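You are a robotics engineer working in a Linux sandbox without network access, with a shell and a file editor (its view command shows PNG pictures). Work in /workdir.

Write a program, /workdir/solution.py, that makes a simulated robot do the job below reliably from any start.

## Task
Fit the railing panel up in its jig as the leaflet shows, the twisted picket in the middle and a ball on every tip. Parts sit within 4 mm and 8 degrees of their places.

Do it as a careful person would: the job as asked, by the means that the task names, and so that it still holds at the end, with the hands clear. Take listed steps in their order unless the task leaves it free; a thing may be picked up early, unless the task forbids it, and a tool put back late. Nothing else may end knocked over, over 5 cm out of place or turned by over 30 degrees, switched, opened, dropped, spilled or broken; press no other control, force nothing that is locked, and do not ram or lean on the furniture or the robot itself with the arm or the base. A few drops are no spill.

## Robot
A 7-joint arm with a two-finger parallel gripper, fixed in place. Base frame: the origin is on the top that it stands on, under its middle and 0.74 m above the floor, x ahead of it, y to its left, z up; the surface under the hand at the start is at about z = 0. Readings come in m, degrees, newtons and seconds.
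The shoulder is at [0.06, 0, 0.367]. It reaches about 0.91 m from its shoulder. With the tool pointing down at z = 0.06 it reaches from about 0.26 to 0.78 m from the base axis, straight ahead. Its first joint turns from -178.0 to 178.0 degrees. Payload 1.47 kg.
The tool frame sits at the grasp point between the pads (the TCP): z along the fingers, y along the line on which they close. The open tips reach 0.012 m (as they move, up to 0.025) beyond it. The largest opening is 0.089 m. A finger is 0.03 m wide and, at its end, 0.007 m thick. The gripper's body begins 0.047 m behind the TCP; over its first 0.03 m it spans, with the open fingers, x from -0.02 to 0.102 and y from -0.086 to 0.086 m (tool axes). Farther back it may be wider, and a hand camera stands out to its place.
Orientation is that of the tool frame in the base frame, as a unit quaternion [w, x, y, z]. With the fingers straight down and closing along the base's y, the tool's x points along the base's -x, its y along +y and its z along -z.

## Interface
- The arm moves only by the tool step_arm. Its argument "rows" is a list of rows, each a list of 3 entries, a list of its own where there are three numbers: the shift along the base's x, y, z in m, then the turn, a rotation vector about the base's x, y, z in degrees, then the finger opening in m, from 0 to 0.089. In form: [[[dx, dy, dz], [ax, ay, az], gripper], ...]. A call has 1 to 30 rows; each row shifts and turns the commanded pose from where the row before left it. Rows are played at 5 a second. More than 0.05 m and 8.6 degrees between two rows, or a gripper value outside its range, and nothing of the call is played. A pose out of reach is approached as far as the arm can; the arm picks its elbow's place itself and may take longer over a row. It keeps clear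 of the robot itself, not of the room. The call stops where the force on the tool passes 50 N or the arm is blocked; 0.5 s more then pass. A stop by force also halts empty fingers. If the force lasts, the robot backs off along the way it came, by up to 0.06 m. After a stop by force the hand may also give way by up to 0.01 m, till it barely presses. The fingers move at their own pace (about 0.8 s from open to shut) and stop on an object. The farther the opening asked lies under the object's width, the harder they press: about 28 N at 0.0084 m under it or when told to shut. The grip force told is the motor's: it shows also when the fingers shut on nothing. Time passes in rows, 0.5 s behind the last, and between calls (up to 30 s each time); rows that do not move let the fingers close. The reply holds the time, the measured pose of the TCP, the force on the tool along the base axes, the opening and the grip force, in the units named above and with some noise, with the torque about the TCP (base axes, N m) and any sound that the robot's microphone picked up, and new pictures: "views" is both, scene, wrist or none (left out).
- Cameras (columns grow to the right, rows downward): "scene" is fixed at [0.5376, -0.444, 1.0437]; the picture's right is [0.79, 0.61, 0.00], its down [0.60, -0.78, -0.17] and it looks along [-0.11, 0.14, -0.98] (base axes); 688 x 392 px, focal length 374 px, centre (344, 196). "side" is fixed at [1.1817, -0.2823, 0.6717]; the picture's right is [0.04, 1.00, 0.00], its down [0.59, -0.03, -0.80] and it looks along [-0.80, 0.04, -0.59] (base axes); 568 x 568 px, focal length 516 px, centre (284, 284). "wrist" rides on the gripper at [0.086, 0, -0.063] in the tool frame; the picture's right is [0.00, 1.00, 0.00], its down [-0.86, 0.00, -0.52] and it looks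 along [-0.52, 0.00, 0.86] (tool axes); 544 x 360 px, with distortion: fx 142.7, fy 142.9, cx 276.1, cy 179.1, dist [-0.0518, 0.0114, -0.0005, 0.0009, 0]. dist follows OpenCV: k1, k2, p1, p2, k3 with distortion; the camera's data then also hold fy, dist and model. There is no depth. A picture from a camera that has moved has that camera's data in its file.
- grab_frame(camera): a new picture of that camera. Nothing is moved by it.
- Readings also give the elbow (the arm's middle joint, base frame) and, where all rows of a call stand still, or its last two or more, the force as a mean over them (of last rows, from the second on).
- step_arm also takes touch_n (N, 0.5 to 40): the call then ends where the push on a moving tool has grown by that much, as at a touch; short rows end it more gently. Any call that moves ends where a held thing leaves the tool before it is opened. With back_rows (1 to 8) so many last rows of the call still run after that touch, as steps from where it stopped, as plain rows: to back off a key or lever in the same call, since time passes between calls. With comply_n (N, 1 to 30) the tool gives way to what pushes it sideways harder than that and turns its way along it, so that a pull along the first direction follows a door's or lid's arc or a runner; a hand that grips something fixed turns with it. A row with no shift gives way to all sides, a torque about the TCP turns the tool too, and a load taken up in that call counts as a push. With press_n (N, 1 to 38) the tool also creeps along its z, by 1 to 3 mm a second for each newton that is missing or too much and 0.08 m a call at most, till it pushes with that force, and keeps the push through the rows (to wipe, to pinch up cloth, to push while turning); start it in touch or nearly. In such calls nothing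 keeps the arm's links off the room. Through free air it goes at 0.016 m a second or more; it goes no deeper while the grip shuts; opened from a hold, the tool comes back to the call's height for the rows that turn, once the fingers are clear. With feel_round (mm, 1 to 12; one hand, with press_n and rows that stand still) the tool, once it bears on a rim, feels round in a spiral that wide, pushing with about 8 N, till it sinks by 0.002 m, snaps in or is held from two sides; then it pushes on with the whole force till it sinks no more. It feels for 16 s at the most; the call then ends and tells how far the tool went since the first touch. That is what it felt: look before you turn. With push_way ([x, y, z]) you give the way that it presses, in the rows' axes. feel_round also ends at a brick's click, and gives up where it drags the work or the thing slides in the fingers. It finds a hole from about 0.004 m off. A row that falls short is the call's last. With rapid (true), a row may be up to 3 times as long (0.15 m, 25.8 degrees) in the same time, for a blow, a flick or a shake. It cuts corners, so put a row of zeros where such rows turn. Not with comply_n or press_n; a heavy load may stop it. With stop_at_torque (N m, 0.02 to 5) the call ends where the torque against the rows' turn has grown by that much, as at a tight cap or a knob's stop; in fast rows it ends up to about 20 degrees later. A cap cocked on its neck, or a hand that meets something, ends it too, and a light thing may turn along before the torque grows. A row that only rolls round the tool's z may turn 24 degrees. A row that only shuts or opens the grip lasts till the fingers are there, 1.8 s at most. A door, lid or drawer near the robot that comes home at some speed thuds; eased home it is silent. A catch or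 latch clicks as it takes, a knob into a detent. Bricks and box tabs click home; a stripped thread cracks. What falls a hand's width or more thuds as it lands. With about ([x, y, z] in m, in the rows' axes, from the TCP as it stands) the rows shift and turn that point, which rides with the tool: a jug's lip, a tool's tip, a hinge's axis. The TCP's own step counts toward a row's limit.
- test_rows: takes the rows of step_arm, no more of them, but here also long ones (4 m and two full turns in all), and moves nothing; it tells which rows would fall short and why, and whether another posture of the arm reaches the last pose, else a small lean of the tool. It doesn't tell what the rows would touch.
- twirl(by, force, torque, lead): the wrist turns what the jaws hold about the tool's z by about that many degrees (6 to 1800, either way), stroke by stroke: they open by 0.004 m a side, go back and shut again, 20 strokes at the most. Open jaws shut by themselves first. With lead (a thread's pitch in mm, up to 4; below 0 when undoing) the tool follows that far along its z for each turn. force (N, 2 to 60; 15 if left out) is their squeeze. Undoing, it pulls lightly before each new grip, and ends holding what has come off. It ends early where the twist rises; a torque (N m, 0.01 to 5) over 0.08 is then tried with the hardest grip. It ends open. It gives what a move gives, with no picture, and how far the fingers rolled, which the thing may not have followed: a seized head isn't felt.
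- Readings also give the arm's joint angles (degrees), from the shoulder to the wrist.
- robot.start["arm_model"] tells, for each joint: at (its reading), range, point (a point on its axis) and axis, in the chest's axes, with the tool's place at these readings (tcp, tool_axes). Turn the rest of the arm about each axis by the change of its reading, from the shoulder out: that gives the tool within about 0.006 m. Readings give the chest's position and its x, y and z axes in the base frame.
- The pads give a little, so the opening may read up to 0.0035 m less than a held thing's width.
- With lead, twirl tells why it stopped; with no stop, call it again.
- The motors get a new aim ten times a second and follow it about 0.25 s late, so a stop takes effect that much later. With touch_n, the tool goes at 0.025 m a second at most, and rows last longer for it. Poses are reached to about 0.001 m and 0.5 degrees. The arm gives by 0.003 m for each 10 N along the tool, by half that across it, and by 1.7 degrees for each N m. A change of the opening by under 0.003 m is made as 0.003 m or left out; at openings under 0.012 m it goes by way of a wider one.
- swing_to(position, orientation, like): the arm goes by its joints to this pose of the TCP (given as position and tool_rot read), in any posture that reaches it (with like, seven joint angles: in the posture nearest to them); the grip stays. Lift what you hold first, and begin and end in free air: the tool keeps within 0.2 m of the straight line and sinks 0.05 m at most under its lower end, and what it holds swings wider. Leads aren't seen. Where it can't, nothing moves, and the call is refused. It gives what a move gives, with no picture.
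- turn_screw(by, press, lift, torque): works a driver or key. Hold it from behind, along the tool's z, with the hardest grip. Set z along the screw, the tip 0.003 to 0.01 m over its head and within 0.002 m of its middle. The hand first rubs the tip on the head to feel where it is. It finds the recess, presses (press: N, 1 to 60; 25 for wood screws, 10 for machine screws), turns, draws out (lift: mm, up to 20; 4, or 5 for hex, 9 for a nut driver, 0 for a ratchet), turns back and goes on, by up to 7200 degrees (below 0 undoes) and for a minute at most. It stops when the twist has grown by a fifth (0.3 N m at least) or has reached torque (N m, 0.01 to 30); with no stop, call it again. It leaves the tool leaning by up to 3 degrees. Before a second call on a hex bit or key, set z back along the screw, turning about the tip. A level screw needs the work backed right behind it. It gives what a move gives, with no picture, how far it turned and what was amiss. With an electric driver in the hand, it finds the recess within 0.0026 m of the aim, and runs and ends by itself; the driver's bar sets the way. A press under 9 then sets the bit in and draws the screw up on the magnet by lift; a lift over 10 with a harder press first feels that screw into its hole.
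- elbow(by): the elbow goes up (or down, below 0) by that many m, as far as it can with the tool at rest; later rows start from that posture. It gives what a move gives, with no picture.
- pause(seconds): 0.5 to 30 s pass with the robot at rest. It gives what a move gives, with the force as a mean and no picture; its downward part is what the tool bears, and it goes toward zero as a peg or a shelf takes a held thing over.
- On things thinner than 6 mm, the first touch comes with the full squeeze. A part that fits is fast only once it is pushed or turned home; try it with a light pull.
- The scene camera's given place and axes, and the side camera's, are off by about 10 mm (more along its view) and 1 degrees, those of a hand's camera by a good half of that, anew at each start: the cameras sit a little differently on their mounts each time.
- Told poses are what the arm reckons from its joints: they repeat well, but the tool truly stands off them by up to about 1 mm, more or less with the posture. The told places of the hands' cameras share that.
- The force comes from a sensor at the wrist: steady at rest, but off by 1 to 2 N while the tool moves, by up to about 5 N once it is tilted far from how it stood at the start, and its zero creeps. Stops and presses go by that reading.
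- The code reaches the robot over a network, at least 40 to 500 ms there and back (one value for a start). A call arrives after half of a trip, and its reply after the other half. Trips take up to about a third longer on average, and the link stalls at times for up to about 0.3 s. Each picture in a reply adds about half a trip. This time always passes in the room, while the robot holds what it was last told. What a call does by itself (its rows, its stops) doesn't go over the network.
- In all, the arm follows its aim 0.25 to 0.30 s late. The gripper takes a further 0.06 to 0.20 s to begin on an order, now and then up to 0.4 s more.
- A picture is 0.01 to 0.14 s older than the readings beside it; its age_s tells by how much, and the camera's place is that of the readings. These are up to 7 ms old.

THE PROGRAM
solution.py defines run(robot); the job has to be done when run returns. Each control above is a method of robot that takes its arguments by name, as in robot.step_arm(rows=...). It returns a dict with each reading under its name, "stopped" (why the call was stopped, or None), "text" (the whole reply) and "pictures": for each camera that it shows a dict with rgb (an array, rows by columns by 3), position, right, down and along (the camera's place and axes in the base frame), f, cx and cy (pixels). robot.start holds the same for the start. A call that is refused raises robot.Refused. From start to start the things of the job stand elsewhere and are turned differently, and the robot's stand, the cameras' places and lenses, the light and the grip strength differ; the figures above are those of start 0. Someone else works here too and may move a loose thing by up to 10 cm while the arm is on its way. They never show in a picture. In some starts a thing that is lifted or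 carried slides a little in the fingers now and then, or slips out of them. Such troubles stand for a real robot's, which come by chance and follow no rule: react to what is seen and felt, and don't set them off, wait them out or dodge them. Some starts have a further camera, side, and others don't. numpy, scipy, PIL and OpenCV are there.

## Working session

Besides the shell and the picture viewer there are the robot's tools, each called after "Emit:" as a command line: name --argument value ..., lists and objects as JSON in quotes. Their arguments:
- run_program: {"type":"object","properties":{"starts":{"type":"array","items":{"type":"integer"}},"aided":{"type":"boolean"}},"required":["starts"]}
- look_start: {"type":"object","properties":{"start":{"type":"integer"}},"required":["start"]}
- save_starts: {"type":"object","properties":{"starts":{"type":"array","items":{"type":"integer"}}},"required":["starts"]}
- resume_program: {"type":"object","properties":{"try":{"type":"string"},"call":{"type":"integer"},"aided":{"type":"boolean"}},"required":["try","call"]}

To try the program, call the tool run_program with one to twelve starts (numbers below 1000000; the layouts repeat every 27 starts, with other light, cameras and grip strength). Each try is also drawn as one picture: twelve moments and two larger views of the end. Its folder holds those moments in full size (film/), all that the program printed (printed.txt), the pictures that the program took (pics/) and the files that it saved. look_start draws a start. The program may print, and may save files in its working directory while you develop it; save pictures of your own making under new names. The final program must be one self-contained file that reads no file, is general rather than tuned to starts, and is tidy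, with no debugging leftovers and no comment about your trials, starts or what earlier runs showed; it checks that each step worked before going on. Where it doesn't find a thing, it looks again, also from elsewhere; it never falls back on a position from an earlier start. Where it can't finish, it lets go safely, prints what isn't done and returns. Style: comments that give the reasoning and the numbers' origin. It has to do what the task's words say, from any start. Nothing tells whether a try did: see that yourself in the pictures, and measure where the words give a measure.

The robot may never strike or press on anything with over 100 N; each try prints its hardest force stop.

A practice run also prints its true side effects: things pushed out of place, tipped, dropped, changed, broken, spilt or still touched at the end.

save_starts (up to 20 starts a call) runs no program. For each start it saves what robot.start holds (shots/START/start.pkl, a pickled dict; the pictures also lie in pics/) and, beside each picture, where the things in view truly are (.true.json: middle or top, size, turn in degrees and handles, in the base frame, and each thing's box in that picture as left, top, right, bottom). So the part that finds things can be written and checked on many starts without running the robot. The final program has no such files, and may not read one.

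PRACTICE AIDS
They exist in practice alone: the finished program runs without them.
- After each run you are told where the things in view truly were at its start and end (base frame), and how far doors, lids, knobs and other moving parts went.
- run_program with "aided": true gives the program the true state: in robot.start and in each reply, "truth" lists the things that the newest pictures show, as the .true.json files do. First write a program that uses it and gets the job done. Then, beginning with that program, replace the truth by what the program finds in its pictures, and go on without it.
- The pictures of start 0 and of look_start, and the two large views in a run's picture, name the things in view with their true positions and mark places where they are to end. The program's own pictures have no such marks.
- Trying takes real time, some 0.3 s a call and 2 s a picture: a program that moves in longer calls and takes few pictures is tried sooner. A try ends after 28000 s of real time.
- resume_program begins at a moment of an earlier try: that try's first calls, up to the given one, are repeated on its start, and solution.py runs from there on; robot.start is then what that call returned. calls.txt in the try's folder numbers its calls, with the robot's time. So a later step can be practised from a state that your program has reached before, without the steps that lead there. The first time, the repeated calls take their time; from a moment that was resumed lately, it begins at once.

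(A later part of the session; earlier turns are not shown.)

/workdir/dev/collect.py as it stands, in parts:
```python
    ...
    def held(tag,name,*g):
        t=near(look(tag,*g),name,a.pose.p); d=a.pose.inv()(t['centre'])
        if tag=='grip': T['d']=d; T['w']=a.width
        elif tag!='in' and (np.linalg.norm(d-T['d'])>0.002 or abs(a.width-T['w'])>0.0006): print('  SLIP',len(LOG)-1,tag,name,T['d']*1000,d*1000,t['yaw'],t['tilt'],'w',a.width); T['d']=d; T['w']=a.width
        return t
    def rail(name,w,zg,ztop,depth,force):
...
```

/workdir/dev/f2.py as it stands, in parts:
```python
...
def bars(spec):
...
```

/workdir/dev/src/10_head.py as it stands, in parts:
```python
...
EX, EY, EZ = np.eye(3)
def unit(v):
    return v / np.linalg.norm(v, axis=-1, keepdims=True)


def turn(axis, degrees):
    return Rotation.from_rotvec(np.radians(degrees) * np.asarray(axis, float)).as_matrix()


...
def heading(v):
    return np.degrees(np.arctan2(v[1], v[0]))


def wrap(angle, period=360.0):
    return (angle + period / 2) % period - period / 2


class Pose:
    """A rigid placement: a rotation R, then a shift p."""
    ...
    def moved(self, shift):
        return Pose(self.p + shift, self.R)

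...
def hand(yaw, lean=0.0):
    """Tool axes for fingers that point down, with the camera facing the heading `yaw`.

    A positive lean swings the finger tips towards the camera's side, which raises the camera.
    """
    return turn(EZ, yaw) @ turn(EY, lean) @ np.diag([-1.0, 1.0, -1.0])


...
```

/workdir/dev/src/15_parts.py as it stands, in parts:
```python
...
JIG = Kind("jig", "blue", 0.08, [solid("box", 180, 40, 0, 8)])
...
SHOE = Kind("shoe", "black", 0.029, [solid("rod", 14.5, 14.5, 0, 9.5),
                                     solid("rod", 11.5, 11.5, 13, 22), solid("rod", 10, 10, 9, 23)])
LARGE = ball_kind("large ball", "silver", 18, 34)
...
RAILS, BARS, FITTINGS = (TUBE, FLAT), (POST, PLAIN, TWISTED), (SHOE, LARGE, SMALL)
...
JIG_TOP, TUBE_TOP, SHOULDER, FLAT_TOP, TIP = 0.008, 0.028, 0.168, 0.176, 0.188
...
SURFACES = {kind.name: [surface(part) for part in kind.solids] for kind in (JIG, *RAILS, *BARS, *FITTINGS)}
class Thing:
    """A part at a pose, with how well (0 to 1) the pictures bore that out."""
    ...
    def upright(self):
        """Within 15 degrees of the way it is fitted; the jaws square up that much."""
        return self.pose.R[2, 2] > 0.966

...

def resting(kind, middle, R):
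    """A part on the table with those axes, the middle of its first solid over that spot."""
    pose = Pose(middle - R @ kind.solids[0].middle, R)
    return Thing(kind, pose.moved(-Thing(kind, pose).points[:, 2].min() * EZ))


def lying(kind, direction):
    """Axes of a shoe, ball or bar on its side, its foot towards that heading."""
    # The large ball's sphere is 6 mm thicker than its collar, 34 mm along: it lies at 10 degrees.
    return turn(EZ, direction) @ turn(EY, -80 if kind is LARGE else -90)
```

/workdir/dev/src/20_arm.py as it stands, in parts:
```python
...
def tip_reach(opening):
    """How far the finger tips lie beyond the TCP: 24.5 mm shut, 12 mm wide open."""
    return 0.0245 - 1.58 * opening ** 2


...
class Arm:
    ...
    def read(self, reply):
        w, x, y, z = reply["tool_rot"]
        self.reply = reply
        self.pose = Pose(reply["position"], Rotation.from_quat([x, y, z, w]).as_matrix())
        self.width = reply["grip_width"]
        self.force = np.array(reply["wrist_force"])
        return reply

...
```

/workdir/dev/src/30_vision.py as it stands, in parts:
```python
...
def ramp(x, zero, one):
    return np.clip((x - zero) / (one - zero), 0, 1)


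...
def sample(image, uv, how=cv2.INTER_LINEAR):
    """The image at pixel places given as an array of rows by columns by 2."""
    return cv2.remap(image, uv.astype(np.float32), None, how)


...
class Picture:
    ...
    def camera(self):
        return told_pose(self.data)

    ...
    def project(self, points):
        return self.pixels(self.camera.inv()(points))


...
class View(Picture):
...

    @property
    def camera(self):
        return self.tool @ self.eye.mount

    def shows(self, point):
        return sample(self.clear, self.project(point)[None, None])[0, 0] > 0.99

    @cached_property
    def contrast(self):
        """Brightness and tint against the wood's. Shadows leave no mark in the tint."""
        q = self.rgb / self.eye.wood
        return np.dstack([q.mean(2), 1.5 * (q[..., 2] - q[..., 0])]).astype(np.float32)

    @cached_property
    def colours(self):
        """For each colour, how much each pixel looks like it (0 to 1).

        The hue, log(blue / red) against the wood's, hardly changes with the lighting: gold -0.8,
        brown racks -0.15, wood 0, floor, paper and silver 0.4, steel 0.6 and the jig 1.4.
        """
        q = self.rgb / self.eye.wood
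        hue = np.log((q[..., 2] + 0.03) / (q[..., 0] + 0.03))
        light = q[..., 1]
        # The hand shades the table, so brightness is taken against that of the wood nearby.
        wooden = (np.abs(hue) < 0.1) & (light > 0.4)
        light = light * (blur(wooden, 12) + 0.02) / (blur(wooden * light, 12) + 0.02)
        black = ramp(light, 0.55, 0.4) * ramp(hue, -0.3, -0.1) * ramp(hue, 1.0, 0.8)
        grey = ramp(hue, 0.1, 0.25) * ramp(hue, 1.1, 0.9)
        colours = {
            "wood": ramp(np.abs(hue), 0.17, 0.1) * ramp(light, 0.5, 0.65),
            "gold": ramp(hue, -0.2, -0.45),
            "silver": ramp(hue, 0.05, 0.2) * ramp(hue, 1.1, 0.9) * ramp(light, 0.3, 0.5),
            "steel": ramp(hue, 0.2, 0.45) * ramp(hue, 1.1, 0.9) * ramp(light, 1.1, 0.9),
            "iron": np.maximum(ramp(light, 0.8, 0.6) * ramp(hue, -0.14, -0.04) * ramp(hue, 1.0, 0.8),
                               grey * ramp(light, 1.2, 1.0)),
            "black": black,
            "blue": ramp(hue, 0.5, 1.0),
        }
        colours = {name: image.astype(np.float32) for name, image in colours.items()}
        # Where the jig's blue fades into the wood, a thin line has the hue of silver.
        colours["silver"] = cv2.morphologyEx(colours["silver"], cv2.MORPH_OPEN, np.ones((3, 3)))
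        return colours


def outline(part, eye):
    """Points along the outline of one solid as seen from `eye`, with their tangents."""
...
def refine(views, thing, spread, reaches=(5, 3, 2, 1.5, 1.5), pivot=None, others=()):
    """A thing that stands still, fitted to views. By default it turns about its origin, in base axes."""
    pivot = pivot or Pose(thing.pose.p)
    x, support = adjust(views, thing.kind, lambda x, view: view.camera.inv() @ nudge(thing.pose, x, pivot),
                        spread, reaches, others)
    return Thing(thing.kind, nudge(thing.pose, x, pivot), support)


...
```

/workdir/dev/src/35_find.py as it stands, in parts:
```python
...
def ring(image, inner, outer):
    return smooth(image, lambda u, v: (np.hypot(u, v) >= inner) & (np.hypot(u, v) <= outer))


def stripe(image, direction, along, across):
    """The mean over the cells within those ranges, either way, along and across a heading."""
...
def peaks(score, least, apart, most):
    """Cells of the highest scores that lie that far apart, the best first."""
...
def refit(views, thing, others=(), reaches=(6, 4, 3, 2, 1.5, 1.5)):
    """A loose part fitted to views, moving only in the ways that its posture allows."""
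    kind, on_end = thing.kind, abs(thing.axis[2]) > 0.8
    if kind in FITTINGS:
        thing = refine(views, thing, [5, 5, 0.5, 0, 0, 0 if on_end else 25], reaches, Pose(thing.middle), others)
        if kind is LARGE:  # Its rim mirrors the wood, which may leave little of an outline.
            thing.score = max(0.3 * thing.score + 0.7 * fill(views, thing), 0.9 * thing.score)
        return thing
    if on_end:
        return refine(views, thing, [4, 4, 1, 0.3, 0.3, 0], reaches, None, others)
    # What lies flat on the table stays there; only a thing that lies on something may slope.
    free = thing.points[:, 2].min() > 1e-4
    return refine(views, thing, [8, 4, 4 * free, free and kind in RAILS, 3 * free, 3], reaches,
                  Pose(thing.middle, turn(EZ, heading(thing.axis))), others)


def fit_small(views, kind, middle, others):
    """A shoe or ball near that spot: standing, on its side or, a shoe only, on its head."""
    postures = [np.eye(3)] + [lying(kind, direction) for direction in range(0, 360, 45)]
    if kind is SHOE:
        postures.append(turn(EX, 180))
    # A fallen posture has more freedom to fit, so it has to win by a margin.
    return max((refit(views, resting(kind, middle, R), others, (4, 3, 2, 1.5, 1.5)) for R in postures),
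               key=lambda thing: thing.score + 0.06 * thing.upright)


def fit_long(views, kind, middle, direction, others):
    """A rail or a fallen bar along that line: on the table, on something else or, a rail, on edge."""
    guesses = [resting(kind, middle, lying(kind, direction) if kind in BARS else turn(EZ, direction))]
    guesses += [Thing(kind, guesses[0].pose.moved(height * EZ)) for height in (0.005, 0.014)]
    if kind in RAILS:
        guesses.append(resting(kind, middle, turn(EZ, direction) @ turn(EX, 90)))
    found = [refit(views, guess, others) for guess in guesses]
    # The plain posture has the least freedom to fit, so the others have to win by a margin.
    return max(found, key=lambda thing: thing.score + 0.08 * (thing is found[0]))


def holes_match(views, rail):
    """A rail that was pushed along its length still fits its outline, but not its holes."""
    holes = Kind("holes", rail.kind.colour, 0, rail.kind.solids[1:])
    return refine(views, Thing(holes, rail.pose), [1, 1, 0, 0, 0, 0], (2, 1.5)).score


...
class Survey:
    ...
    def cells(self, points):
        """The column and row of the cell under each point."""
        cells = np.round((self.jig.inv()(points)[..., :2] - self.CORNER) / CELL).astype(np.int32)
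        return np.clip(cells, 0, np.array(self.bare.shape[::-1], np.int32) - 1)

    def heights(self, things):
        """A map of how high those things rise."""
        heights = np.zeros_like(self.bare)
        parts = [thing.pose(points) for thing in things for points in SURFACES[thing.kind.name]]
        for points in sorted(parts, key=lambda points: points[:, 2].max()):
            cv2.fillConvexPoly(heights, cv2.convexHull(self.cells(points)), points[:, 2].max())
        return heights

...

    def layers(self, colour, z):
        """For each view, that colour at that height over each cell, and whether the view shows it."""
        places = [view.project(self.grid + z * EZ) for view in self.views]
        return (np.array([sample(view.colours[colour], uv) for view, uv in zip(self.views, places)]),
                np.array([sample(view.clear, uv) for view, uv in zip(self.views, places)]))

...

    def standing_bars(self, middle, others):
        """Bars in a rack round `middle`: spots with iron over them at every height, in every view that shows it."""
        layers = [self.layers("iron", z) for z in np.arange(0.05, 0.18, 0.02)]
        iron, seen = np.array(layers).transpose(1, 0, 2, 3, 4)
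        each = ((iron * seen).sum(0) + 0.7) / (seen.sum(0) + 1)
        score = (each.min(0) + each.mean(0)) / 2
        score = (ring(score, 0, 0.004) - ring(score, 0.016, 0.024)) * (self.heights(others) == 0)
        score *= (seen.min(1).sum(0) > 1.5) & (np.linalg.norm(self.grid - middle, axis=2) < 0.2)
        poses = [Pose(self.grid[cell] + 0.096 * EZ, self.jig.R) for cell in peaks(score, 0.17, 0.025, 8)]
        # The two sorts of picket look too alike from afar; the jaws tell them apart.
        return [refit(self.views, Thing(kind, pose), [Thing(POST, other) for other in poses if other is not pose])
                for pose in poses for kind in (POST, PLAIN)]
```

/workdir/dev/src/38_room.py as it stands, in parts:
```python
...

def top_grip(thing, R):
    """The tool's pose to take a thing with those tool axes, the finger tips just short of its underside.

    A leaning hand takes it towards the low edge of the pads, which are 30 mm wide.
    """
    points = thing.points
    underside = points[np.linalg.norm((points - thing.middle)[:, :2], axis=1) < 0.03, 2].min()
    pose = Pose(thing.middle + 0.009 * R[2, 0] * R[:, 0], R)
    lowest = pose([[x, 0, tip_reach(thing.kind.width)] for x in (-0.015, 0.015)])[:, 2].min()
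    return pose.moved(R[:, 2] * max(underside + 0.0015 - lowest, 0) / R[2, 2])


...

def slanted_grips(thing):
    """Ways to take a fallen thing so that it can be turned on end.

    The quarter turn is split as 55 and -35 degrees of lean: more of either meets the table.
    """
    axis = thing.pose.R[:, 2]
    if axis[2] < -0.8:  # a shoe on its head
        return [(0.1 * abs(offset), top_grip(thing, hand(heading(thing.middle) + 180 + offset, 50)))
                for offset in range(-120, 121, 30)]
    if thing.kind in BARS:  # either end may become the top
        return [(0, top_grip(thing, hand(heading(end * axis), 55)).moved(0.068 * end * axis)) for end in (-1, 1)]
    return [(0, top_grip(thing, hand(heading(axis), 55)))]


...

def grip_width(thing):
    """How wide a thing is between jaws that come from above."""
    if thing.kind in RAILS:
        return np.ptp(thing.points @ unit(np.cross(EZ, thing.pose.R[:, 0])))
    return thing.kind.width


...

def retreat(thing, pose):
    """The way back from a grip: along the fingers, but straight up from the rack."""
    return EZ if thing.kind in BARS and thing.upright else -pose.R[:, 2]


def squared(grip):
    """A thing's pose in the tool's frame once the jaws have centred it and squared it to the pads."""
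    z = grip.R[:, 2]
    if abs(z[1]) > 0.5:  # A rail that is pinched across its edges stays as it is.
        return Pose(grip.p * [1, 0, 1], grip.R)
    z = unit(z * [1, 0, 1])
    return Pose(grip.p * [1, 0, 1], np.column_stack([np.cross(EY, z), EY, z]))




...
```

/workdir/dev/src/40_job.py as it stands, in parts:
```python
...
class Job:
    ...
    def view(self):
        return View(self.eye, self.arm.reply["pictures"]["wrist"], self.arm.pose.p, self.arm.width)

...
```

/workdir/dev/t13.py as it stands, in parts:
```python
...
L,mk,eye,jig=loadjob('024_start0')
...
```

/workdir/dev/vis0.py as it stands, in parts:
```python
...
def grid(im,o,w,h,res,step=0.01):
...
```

View /workdir/v/a.png

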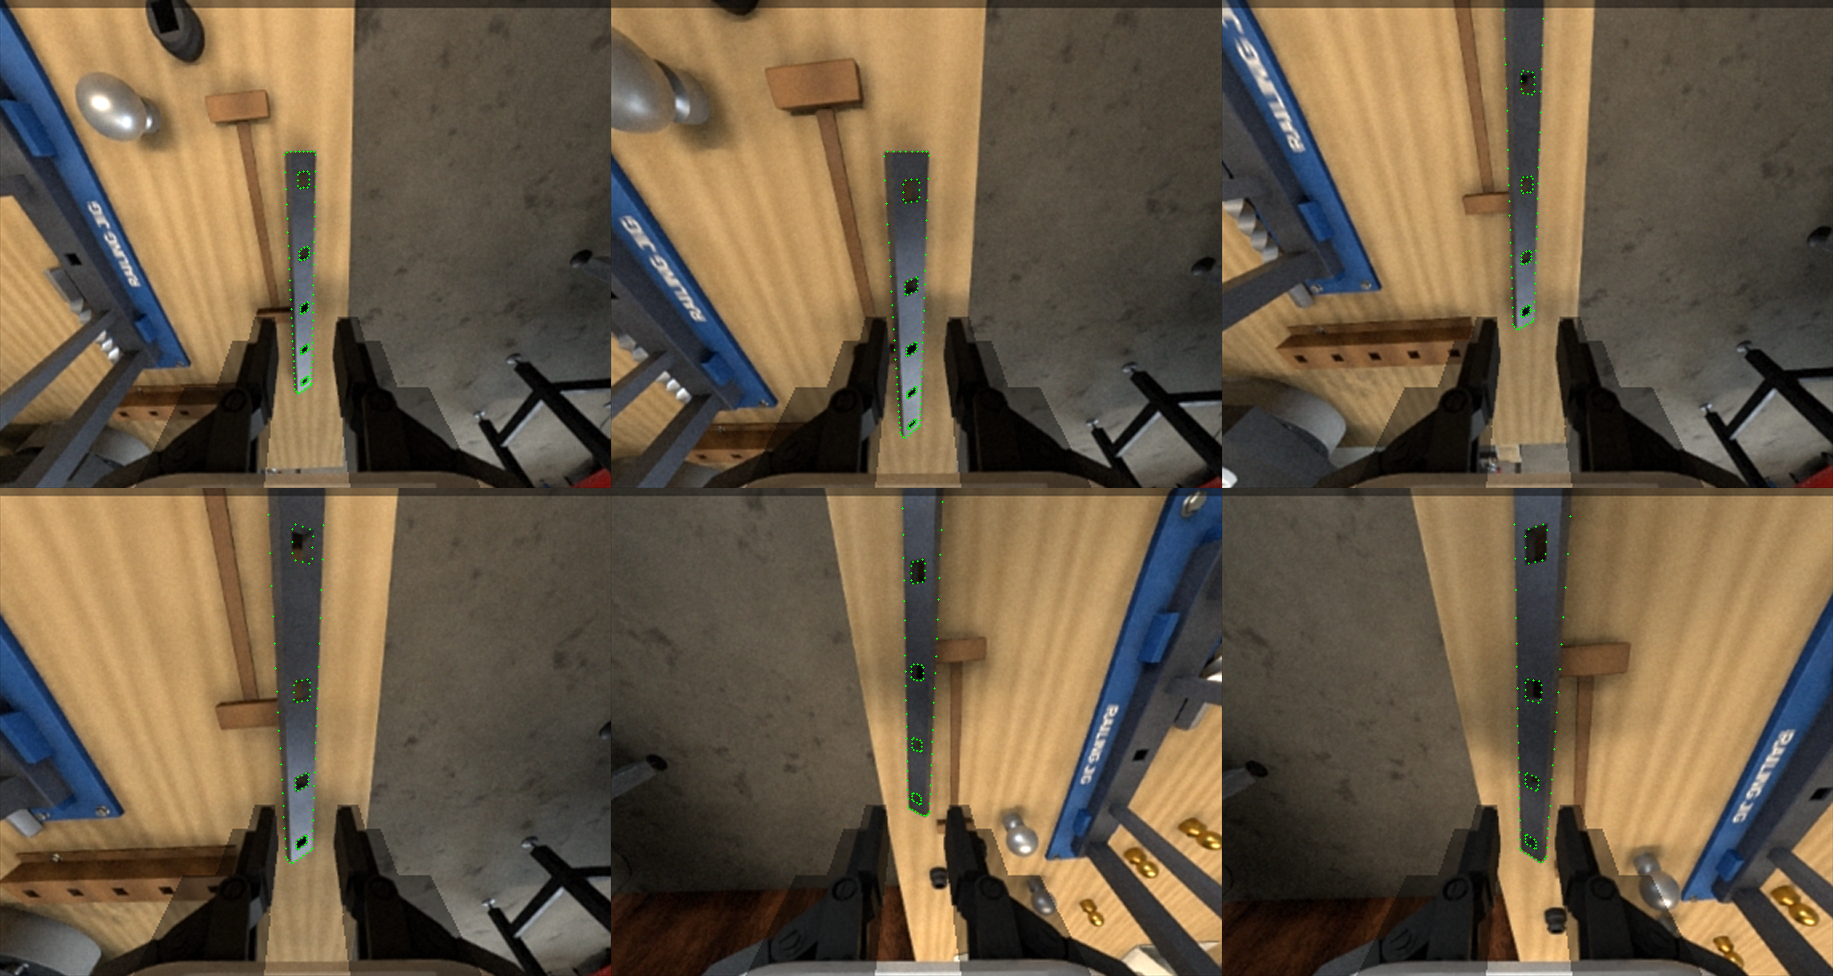

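```bash
cd /workdir; python3 - <<'E'
import re
def sub(f,a,b,n=1):
    s=open(f).read(); assert s.count(a)>=1,(f,a); assert n==0 or s.count(a)==n,(f,a,s.count(a)); open(f,'w').write(s.replace(a,b))
P='dev/src/15_parts.py'; V='dev/src/30_vision.py'; F='dev/src/35_find.py'; R='dev/src/38_room.py'; J='dev/src/40_job.py'
sub(P,'''def resting(kind, middle, R):
    """A part on the table with those axes, the middle of its first solid over that spot."""
    pose = Pose(middle - R @ kind.solids[0].middle, R)
    return Thing(kind, pose.moved(-Thing(kind, pose).points[:, 2].min() * EZ))
''','''def resting(kind, spot, R):
    """A part with those axes that rests on a level face, the middle of its first solid over that spot."""
    pose = Pose(spot - R @ kind.solids[0].middle, R)
    return Thing(kind, pose.moved((spot[2] - Thing(kind, pose).points[:, 2].min()) * EZ))


def laid_along(kind, middle, axis, roll=0):
    """A rail or bar along that line, rolled from level by so many degrees, but not sunk into the table."""
    across = unit(np.cross(EZ, axis))
    R = np.column_stack([axis, across, np.cross(axis, across)]) @ turn(EX, roll) @ turn(EY, 90 * (kind in BARS))
    return Thing(kind, Pose(middle - min(Thing(kind, Pose(middle, R)).points[:, 2].min(), 0) * EZ, R))
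''')
sub(P,'"""Axes of a shoe, ball or bar on its side,','"""Axes of a shoe or ball on its side,')
sub(V,'''    @cached_property
    def contrast(self):''','''    def clear_of(self, things):
        """The clear pixels, less those that the things cover."""
        clear = self.clear.copy()
        for thing in things:
            for points in SURFACES[thing.kind.name]:
                cv2.fillConvexPoly(clear, cv2.convexHull(self.project(thing.pose(points)).round().astype(np.int32)), 0)
        return cv2.erode(clear, np.ones((3, 3)))

    @cached_property
    def contrast(self):''')
sub(V,'''        return colours


def outline''','''        # The twist's bright glints lie between its dark flanks.
        closed = cv2.morphologyEx(colours["iron"], cv2.MORPH_CLOSE, np.ones((7, 7)))
        colours["iron"] = np.maximum(colours["iron"], closed * grey.astype(np.float32))
        return colours


def outline''')
s=open(F).read()
a=s.index('    # What lies flat on the table stays there'); b=s.index('def fit_small')
s=s[:a]+'''    # What lies flat on the table stays there; only a thing that lies on something may slope or roll.
    free = thing.points[:, 2].min() > 1e-4 or np.abs(thing.pose.R[2]).max() < 0.9999
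    return refine(views, thing, [8, 4, 3 * free, 4 * (free and kind in RAILS), 2 * free, 3], reaches,
                  Pose(thing.middle, turn(EZ, heading(thing.axis))), others)


'''+s[b:]
s=s.replace('''def fit_small(views, kind, middle, others):''','''def fit_small(views, kind, spot, others):''').replace('resting(kind, middle, R), others, (4','resting(kind, spot, R), others, (4')
a=s.index('def fit_long'); b=s.index('def holes_match')
s=s[:a]+'''def fit_long(views, kind, middle, axis, others):
    """A rail or a fallen bar: flat on the table under that line, along it or, a rail, on edge."""
    foot, level = middle * [1, 1, 0], unit(axis * [1, 1, 0])
    guesses = [laid_along(kind, foot, level), laid_along(kind, middle, axis)]
    guesses += [Thing(kind, guesses[0].pose.moved(JIG_TOP * EZ))]
    if kind in RAILS:
        guesses.append(laid_along(kind, foot, level, 90))
    found = [refit(views, guess, others) for guess in guesses]
    # The plain posture has the least freedom to fit, so the others have to win by a margin.
    return max(found, key=lambda thing: thing.score + 0.08 * (thing is found[0]))


def fit_closely(view, thing, others):
    """A thing that is roughly known, fitted to one close view."""
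    if thing.kind in RAILS:  # One edge may be up on something, which does not show from afar.
        found = [refit([view], laid_along(thing.kind, thing.middle, thing.axis, roll), others)
                 for roll in (0, -18, 18, -37, 37, 90)]
        return max(found, key=lambda rail: rail.score + holes_match([view], rail) + 0.1 * (rail is found[0]))
    # A wide search may catch a neighbour's stronger edge, so it has to fit clearly better.
    near, wide = refit([view], thing, others, (2, 1.5, 1.5)), refit([view], thing, others)
    return wide if wide.score > near.score + 0.2 else near


'''+s[b:]
a=s.index('    def layers'); b=s.index('    def standing_bars')
s=s[:a]+'''    def layers(self, colour, z, others=()):
        """For each view, that colour at that height over each cell, and whether the view shows it."""
        places = [view.project(self.grid + z * EZ) for view in self.views]
        others = [other for other in others if other.kind is not JIG]
        return (np.array([sample(view.colours[colour], uv) for view, uv in zip(self.views, places)]),
                np.array([sample(view.clear_of(others), uv) for view, uv in zip(self.views, places)]))

    def agreed(self, colour, z, others):
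        values, seen = self.layers(colour, z, others)
        return (values * seen).sum(0) / np.maximum(seen.sum(0), 1.5)

    def nearest_views(self, point):
        showing = [view for view in self.views if view.shows(point)]
        return sorted(showing, key=lambda view: np.linalg.norm(view.camera.p - point))[:4]

    def fittings(self, kind, others):
        """Shoes or balls: spots of their colour and size that hide the wood and have it round them."""
        _, middle, (radius, _, _) = kind.solids[0]
        layers = [self.agreed(kind.colour, z, others) for z in (max(middle[2], 0.018), radius)]
        spot = np.maximum(*(ring(layer, 0, 0.7 * radius) - 1.5 * ring(layer, radius + 0.008, radius + 0.016)
                            for layer in layers))
        known = self.heights(others)
        around = ring(np.maximum(self.bare, known > 0), radius + 0.006, radius + 0.014)
        score = spot * (1 - ring(self.bare, 0, 0.006)) * ramp(around, 0.1, 0.7) * (known < 0.01)
        spots = [self.grid[cell] + known[cell] * EZ for cell in peaks(score, 0.25, 0.028, 5)]
        others = [other for other in others if other.kind is not JIG]
        return [fit_small(self.nearest_views(spot), kind, spot, others) for spot in spots
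                if len(self.nearest_views(spot)) > 1]

    def long_parts(self, kinds, others):
        """Rails or fallen bars: stripes of their colour, unlike what lies beside and beyond them.

        One end may rest on the jig, the tube or the rack, so the stripe is sought at several heights.
        """
        length, half = max(kinds[0].solids[0].half), min(kind.width for kind in kinds) / 2
        levels = np.arange(0.01, 0.06, 0.008)
        layers = np.array([self.agreed(kinds[0].colour, z, others) for z in levels])
        lines = []
        for colour in (layers[0], layers.max(0) ** 2):
            scores = [stripe(colour, direction, (0, length), (0, 0.8 * half))
                      - 0.5 * stripe(colour, direction, (0, length), (half + 0.008, half + 0.014))
                      - 0.3 * stripe(colour, direction, (length + 0.004, length + 0.02), (0, half))
                      for direction in range(0, 180, 3)]
            direction, most = 3 * np.argmax(scores, 0) + heading(self.jig.R[:, 0]), len(lines) + 3
            for cell in peaks(np.max(scores, 0), 0.35, 0.02, 40):
                offsets = [turn(EZ, -along) @ (self.grid[cell] - middle) for middle, along in lines[most - 3:]]
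                if len(lines) < most and all(abs(u) > length or abs(v) > 0.022 for u, v, _ in offsets):
                    lines.append((self.grid[cell], direction[cell]))
        found, others = [], [other for other in others if other.kind is not JIG]
        for middle, along in lines:
            axis = turn(EZ, along) @ EX
            columns, rows = self.cells(middle + np.linspace(-0.9, 0.9, 40)[:, None] * length * axis).T
            slopes = [np.linspace(*ends, 40).round().astype(int) for ends in product(range(len(levels)), repeat=2)]
            z = levels[max(slopes, key=lambda slope: layers[slope, rows, columns].sum())]
            middle, axis = middle + z.mean() * EZ, unit(1.8 * length * axis + (z[-1] - z[0]) * EZ)
            if len(self.nearest_views(middle)) > 1:
                found += [fit_long(self.nearest_views(middle), kind, middle, axis, others) for kind in kinds]
        return found

'''+s[b:]
open(F,'w').write(s)

s=open(R).read()
a=s.index('def top_grip'); b=s.index('def slanted_grips')
s=s[:a]+'''def top_grip(thing, R, gap=0.0015):
    """The tool's pose to take a thing with those tool axes, the finger tips that far over its underside.

    A leaning hand takes it towards the low edge of the pads, which are 30 mm wide.
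    """
    points = thing.points
    underside = points[np.linalg.norm((points - thing.middle)[:, :2], axis=1) < 0.03, 2].min()
    pose = Pose(thing.middle + 0.009 * R[2, 0] * R[:, 0], R)
    lowest = pose([[x, 0, tip_reach(thing.kind.width)] for x in (-0.015, 0.015)])[:, 2].min()
    return pose.moved(R[:, 2] * max(underside + gap - lowest, 0) / R[2, 2])


def grips(thing):
    """Ways to take a thing from above, as (cost, tool pose). Cheap: no lean, camera facing the base."""
    leans, on_end = (0, 8, 16, 22, 28, 35, 42), abs(thing.axis[2]) > 0.8
    if thing.kind in BARS and on_end:
        # By the upper 50 mm, the camera facing along the jig, clear of the rack's other bars.
        return [(lean, Pose(thing.pose([0, 0, 0.066]), hand(heading(thing.pose.R[:, 0]), lean))) for lean in leans]
    shifts = [0] if thing.kind in FITTINGS else [0, -0.03, 0.03]
    # What is thick enough can be taken with one finger over the jig.
    gaps = [0.0015, JIG_TOP + 0.0025] if np.ptp(thing.points[:, 2]) > 0.0195 else [0.0015]
    offsets = [0]
    if thing.kind in FITTINGS:  # One that has fallen may be taken end to end, and a sphere askew.
        offsets = range(0, 180, 15) if on_end else [0, 90] if thing.kind is SHOE else [0, 90, -15, 15, -30, 30]
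    options = []
    for offset, side, lean, shift, gap in product(offsets, (0, 180), leans + (-20,), shifts, gaps):
        yaw = offset + side + heading(thing.middle if on_end else thing.axis)
        facing = abs(wrap(yaw - heading(thing.middle) - 180))
        cost = abs(lean) + 0.1 * facing + 1000 * (abs(shift) + gap - gaps[0]) + 0.3 * abs(offset) * (not on_end)
        if facing < 160 or not on_end:
            options.append((cost, top_grip(thing, hand(yaw, lean), gap).moved(shift * thing.axis)))
    return options


def rakes(thing, way):
    """Where to set the shut fingers down to draw a long thing that way: behind it, or else on top of it."""
    points, options = thing.points - thing.middle, []
    half_height = np.max(points @ np.cross(thing.axis, unit(np.cross(EZ, thing.axis))))
    behind = [0] + [grip_width(thing, hand(heading(thing.axis))) / 2 + 0.004] * (abs(way @ thing.axis) < 0.5)
    for shift, back, yaw, lean in product((0, -0.04, 0.04, -0.07, 0.07), behind, range(0, 360, 90), (0, -20, 20, 35, 50)):
        R = hand(heading(way) + yaw, lean)
        # The corner of the tips that is lowest, or else foremost.
        corner = min((R @ [x, y, tip_reach(0)] for x in (-0.015, 0.015) for y in (-0.007, 0.007)),
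                     key=lambda corner: corner @ (EZ - 0.01 * way))
        spot = thing.middle + shift * thing.axis + half_height * EZ - back * way
        options.append((0.5 * abs(lean) + 400 * abs(shift) + 25 * (not back), Pose(spot - corner, R)))
    return options


'''+s[b:]
a=s.index('def grip_width'); b=s.index('def retreat')
s=s[:a]+'''def grip_width(thing, R):
    """How wide a thing is between the jaws of a tool with those axes."""
    if thing.kind in RAILS or abs(thing.axis @ R[:, 1]) > 0.8:
        return np.ptp(thing.points @ R[:, 1])
    return thing.kind.width


def open_width(thing, R):
    """Room to spare on each side: 6 mm beside the rails, which may lie close, and 8 mm or more elsewhere."""
    return grip_width(thing, R) + (0.012 if thing.kind in RAILS else 0.02 if thing.kind in BARS else 0.016)


'''+s[b:]
a=s.index('def squared'); 
s=s[:a]+'''def squared(held):
    """A thing in the tool's frame once the jaws have centred it and squared it to the pads."""
    kind, R = held.kind, held.pose.R
    # Friction holds a rail that is rolled by over 13 degrees as it is, and so a fitting taken end to end.
    if abs(R[1, 2]) < (0.22 if kind in RAILS else 0.8):
        z = unit(R[:, 2] * [1, 0, 1])
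        R = np.column_stack([np.cross(EY, z), EY, z])
    pose = Pose(held.middle - R @ kind.solids[0].middle, R)
    across = Thing(kind, pose).points[:, 1]
    return Thing(kind, pose.moved(-(across.min() + across.max()) / 2 * EY))


def upright_lean(held):
    """The lean of the hand that brings the held thing upright."""
    x, _, z = hand(0) @ held.pose.R[:, 2]
    return -np.degrees(np.arctan2(x, z))


def can_stand(held):
    return abs(held.pose.R[1, 2]) < 0.2 and -39 < upright_lean(held) < 47


def can_fit(held):
    """A fitting is turned on its tip, which a hand that leans far cannot do between its neighbours."""
    return can_stand(held) and (held.kind not in FITTINGS or -8 < upright_lean(held) < 25)


def setting_axes(held):
    """Tool axes at yaw 0 for setting the held thing down: on end if the hand can lean that far."""
    if held.kind in RAILS:  # On its narrow side the tube tips over from 34 degrees on.
        x, _, z = hand(0) @ held.axis
        return hand(0, np.degrees(np.arctan(z / x))) @ turn(EX, 40 if abs(held.pose.R[1, 2]) > 0.8 else 0)
    if abs(held.pose.R[1, 2]) > 0.8:
        return hand(0)
    lean = upright_lean(held)
    return hand(0, lean if can_stand(held) else lean - np.sign(lean) * (80 if held.kind is LARGE else 90))
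'''
open(R,'w').write(s)
E
grep -n "open_width\|grip_width(\|squared(\|resting(\|lying(" dev/src/*.py dev/debug.py
```

```text
dev/src/15_parts.py:99:def resting(kind, spot, R):
dev/src/15_parts.py:112:def lying(kind, direction):
dev/src/35_find.py:77:    postures = [np.eye(3)] + [lying(kind, direction) for direction in range(0, 360, 45)]
dev/src/35_find.py:81:    return max((refit(views, resting(kind, spot, R), others, (4, 3, 2, 1.5, 1.5)) for R in postures),
dev/src/38_room.py:120:    behind = [0] + [grip_width(thing, hand(heading(thing.axis))) / 2 + 0.004] * (abs(way @ thing.axis) < 0.5)
dev/src/38_room.py:159:def grip_width(thing, R):
dev/src/38_room.py:166:def open_width(thing, R):
dev/src/38_room.py:168:    return grip_width(thing, R) + (0.012 if thing.kind in RAILS else 0.02 if thing.kind in BARS else 0.016)
dev/src/38_room.py:176:def squared(held):
dev/src/40_job.py:148:        ease = np.min([room.ease(step, open_width(thing)) for step in zip(*paths)], 0)
dev/src/40_job.py:189:        arm.opening = open_width(thing)
dev/src/40_job.py:201:        arm.jaws(grip_width(thing) - 0.012 if thing.kind is not TWISTED else 0)
dev/src/40_job.py:215:        short = grip_width(Thing(kind, thing.pose)) - width
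dev/src/40_job.py:218:        return Thing(kind, squared(grip))
dev/src/40_job.py:254:            thing = resting(kind, spot, R @ grip.R)
dev/src/40_job.py:257:                thing = resting(kind, spot, turn(EZ, heading(thing.axis)))
```

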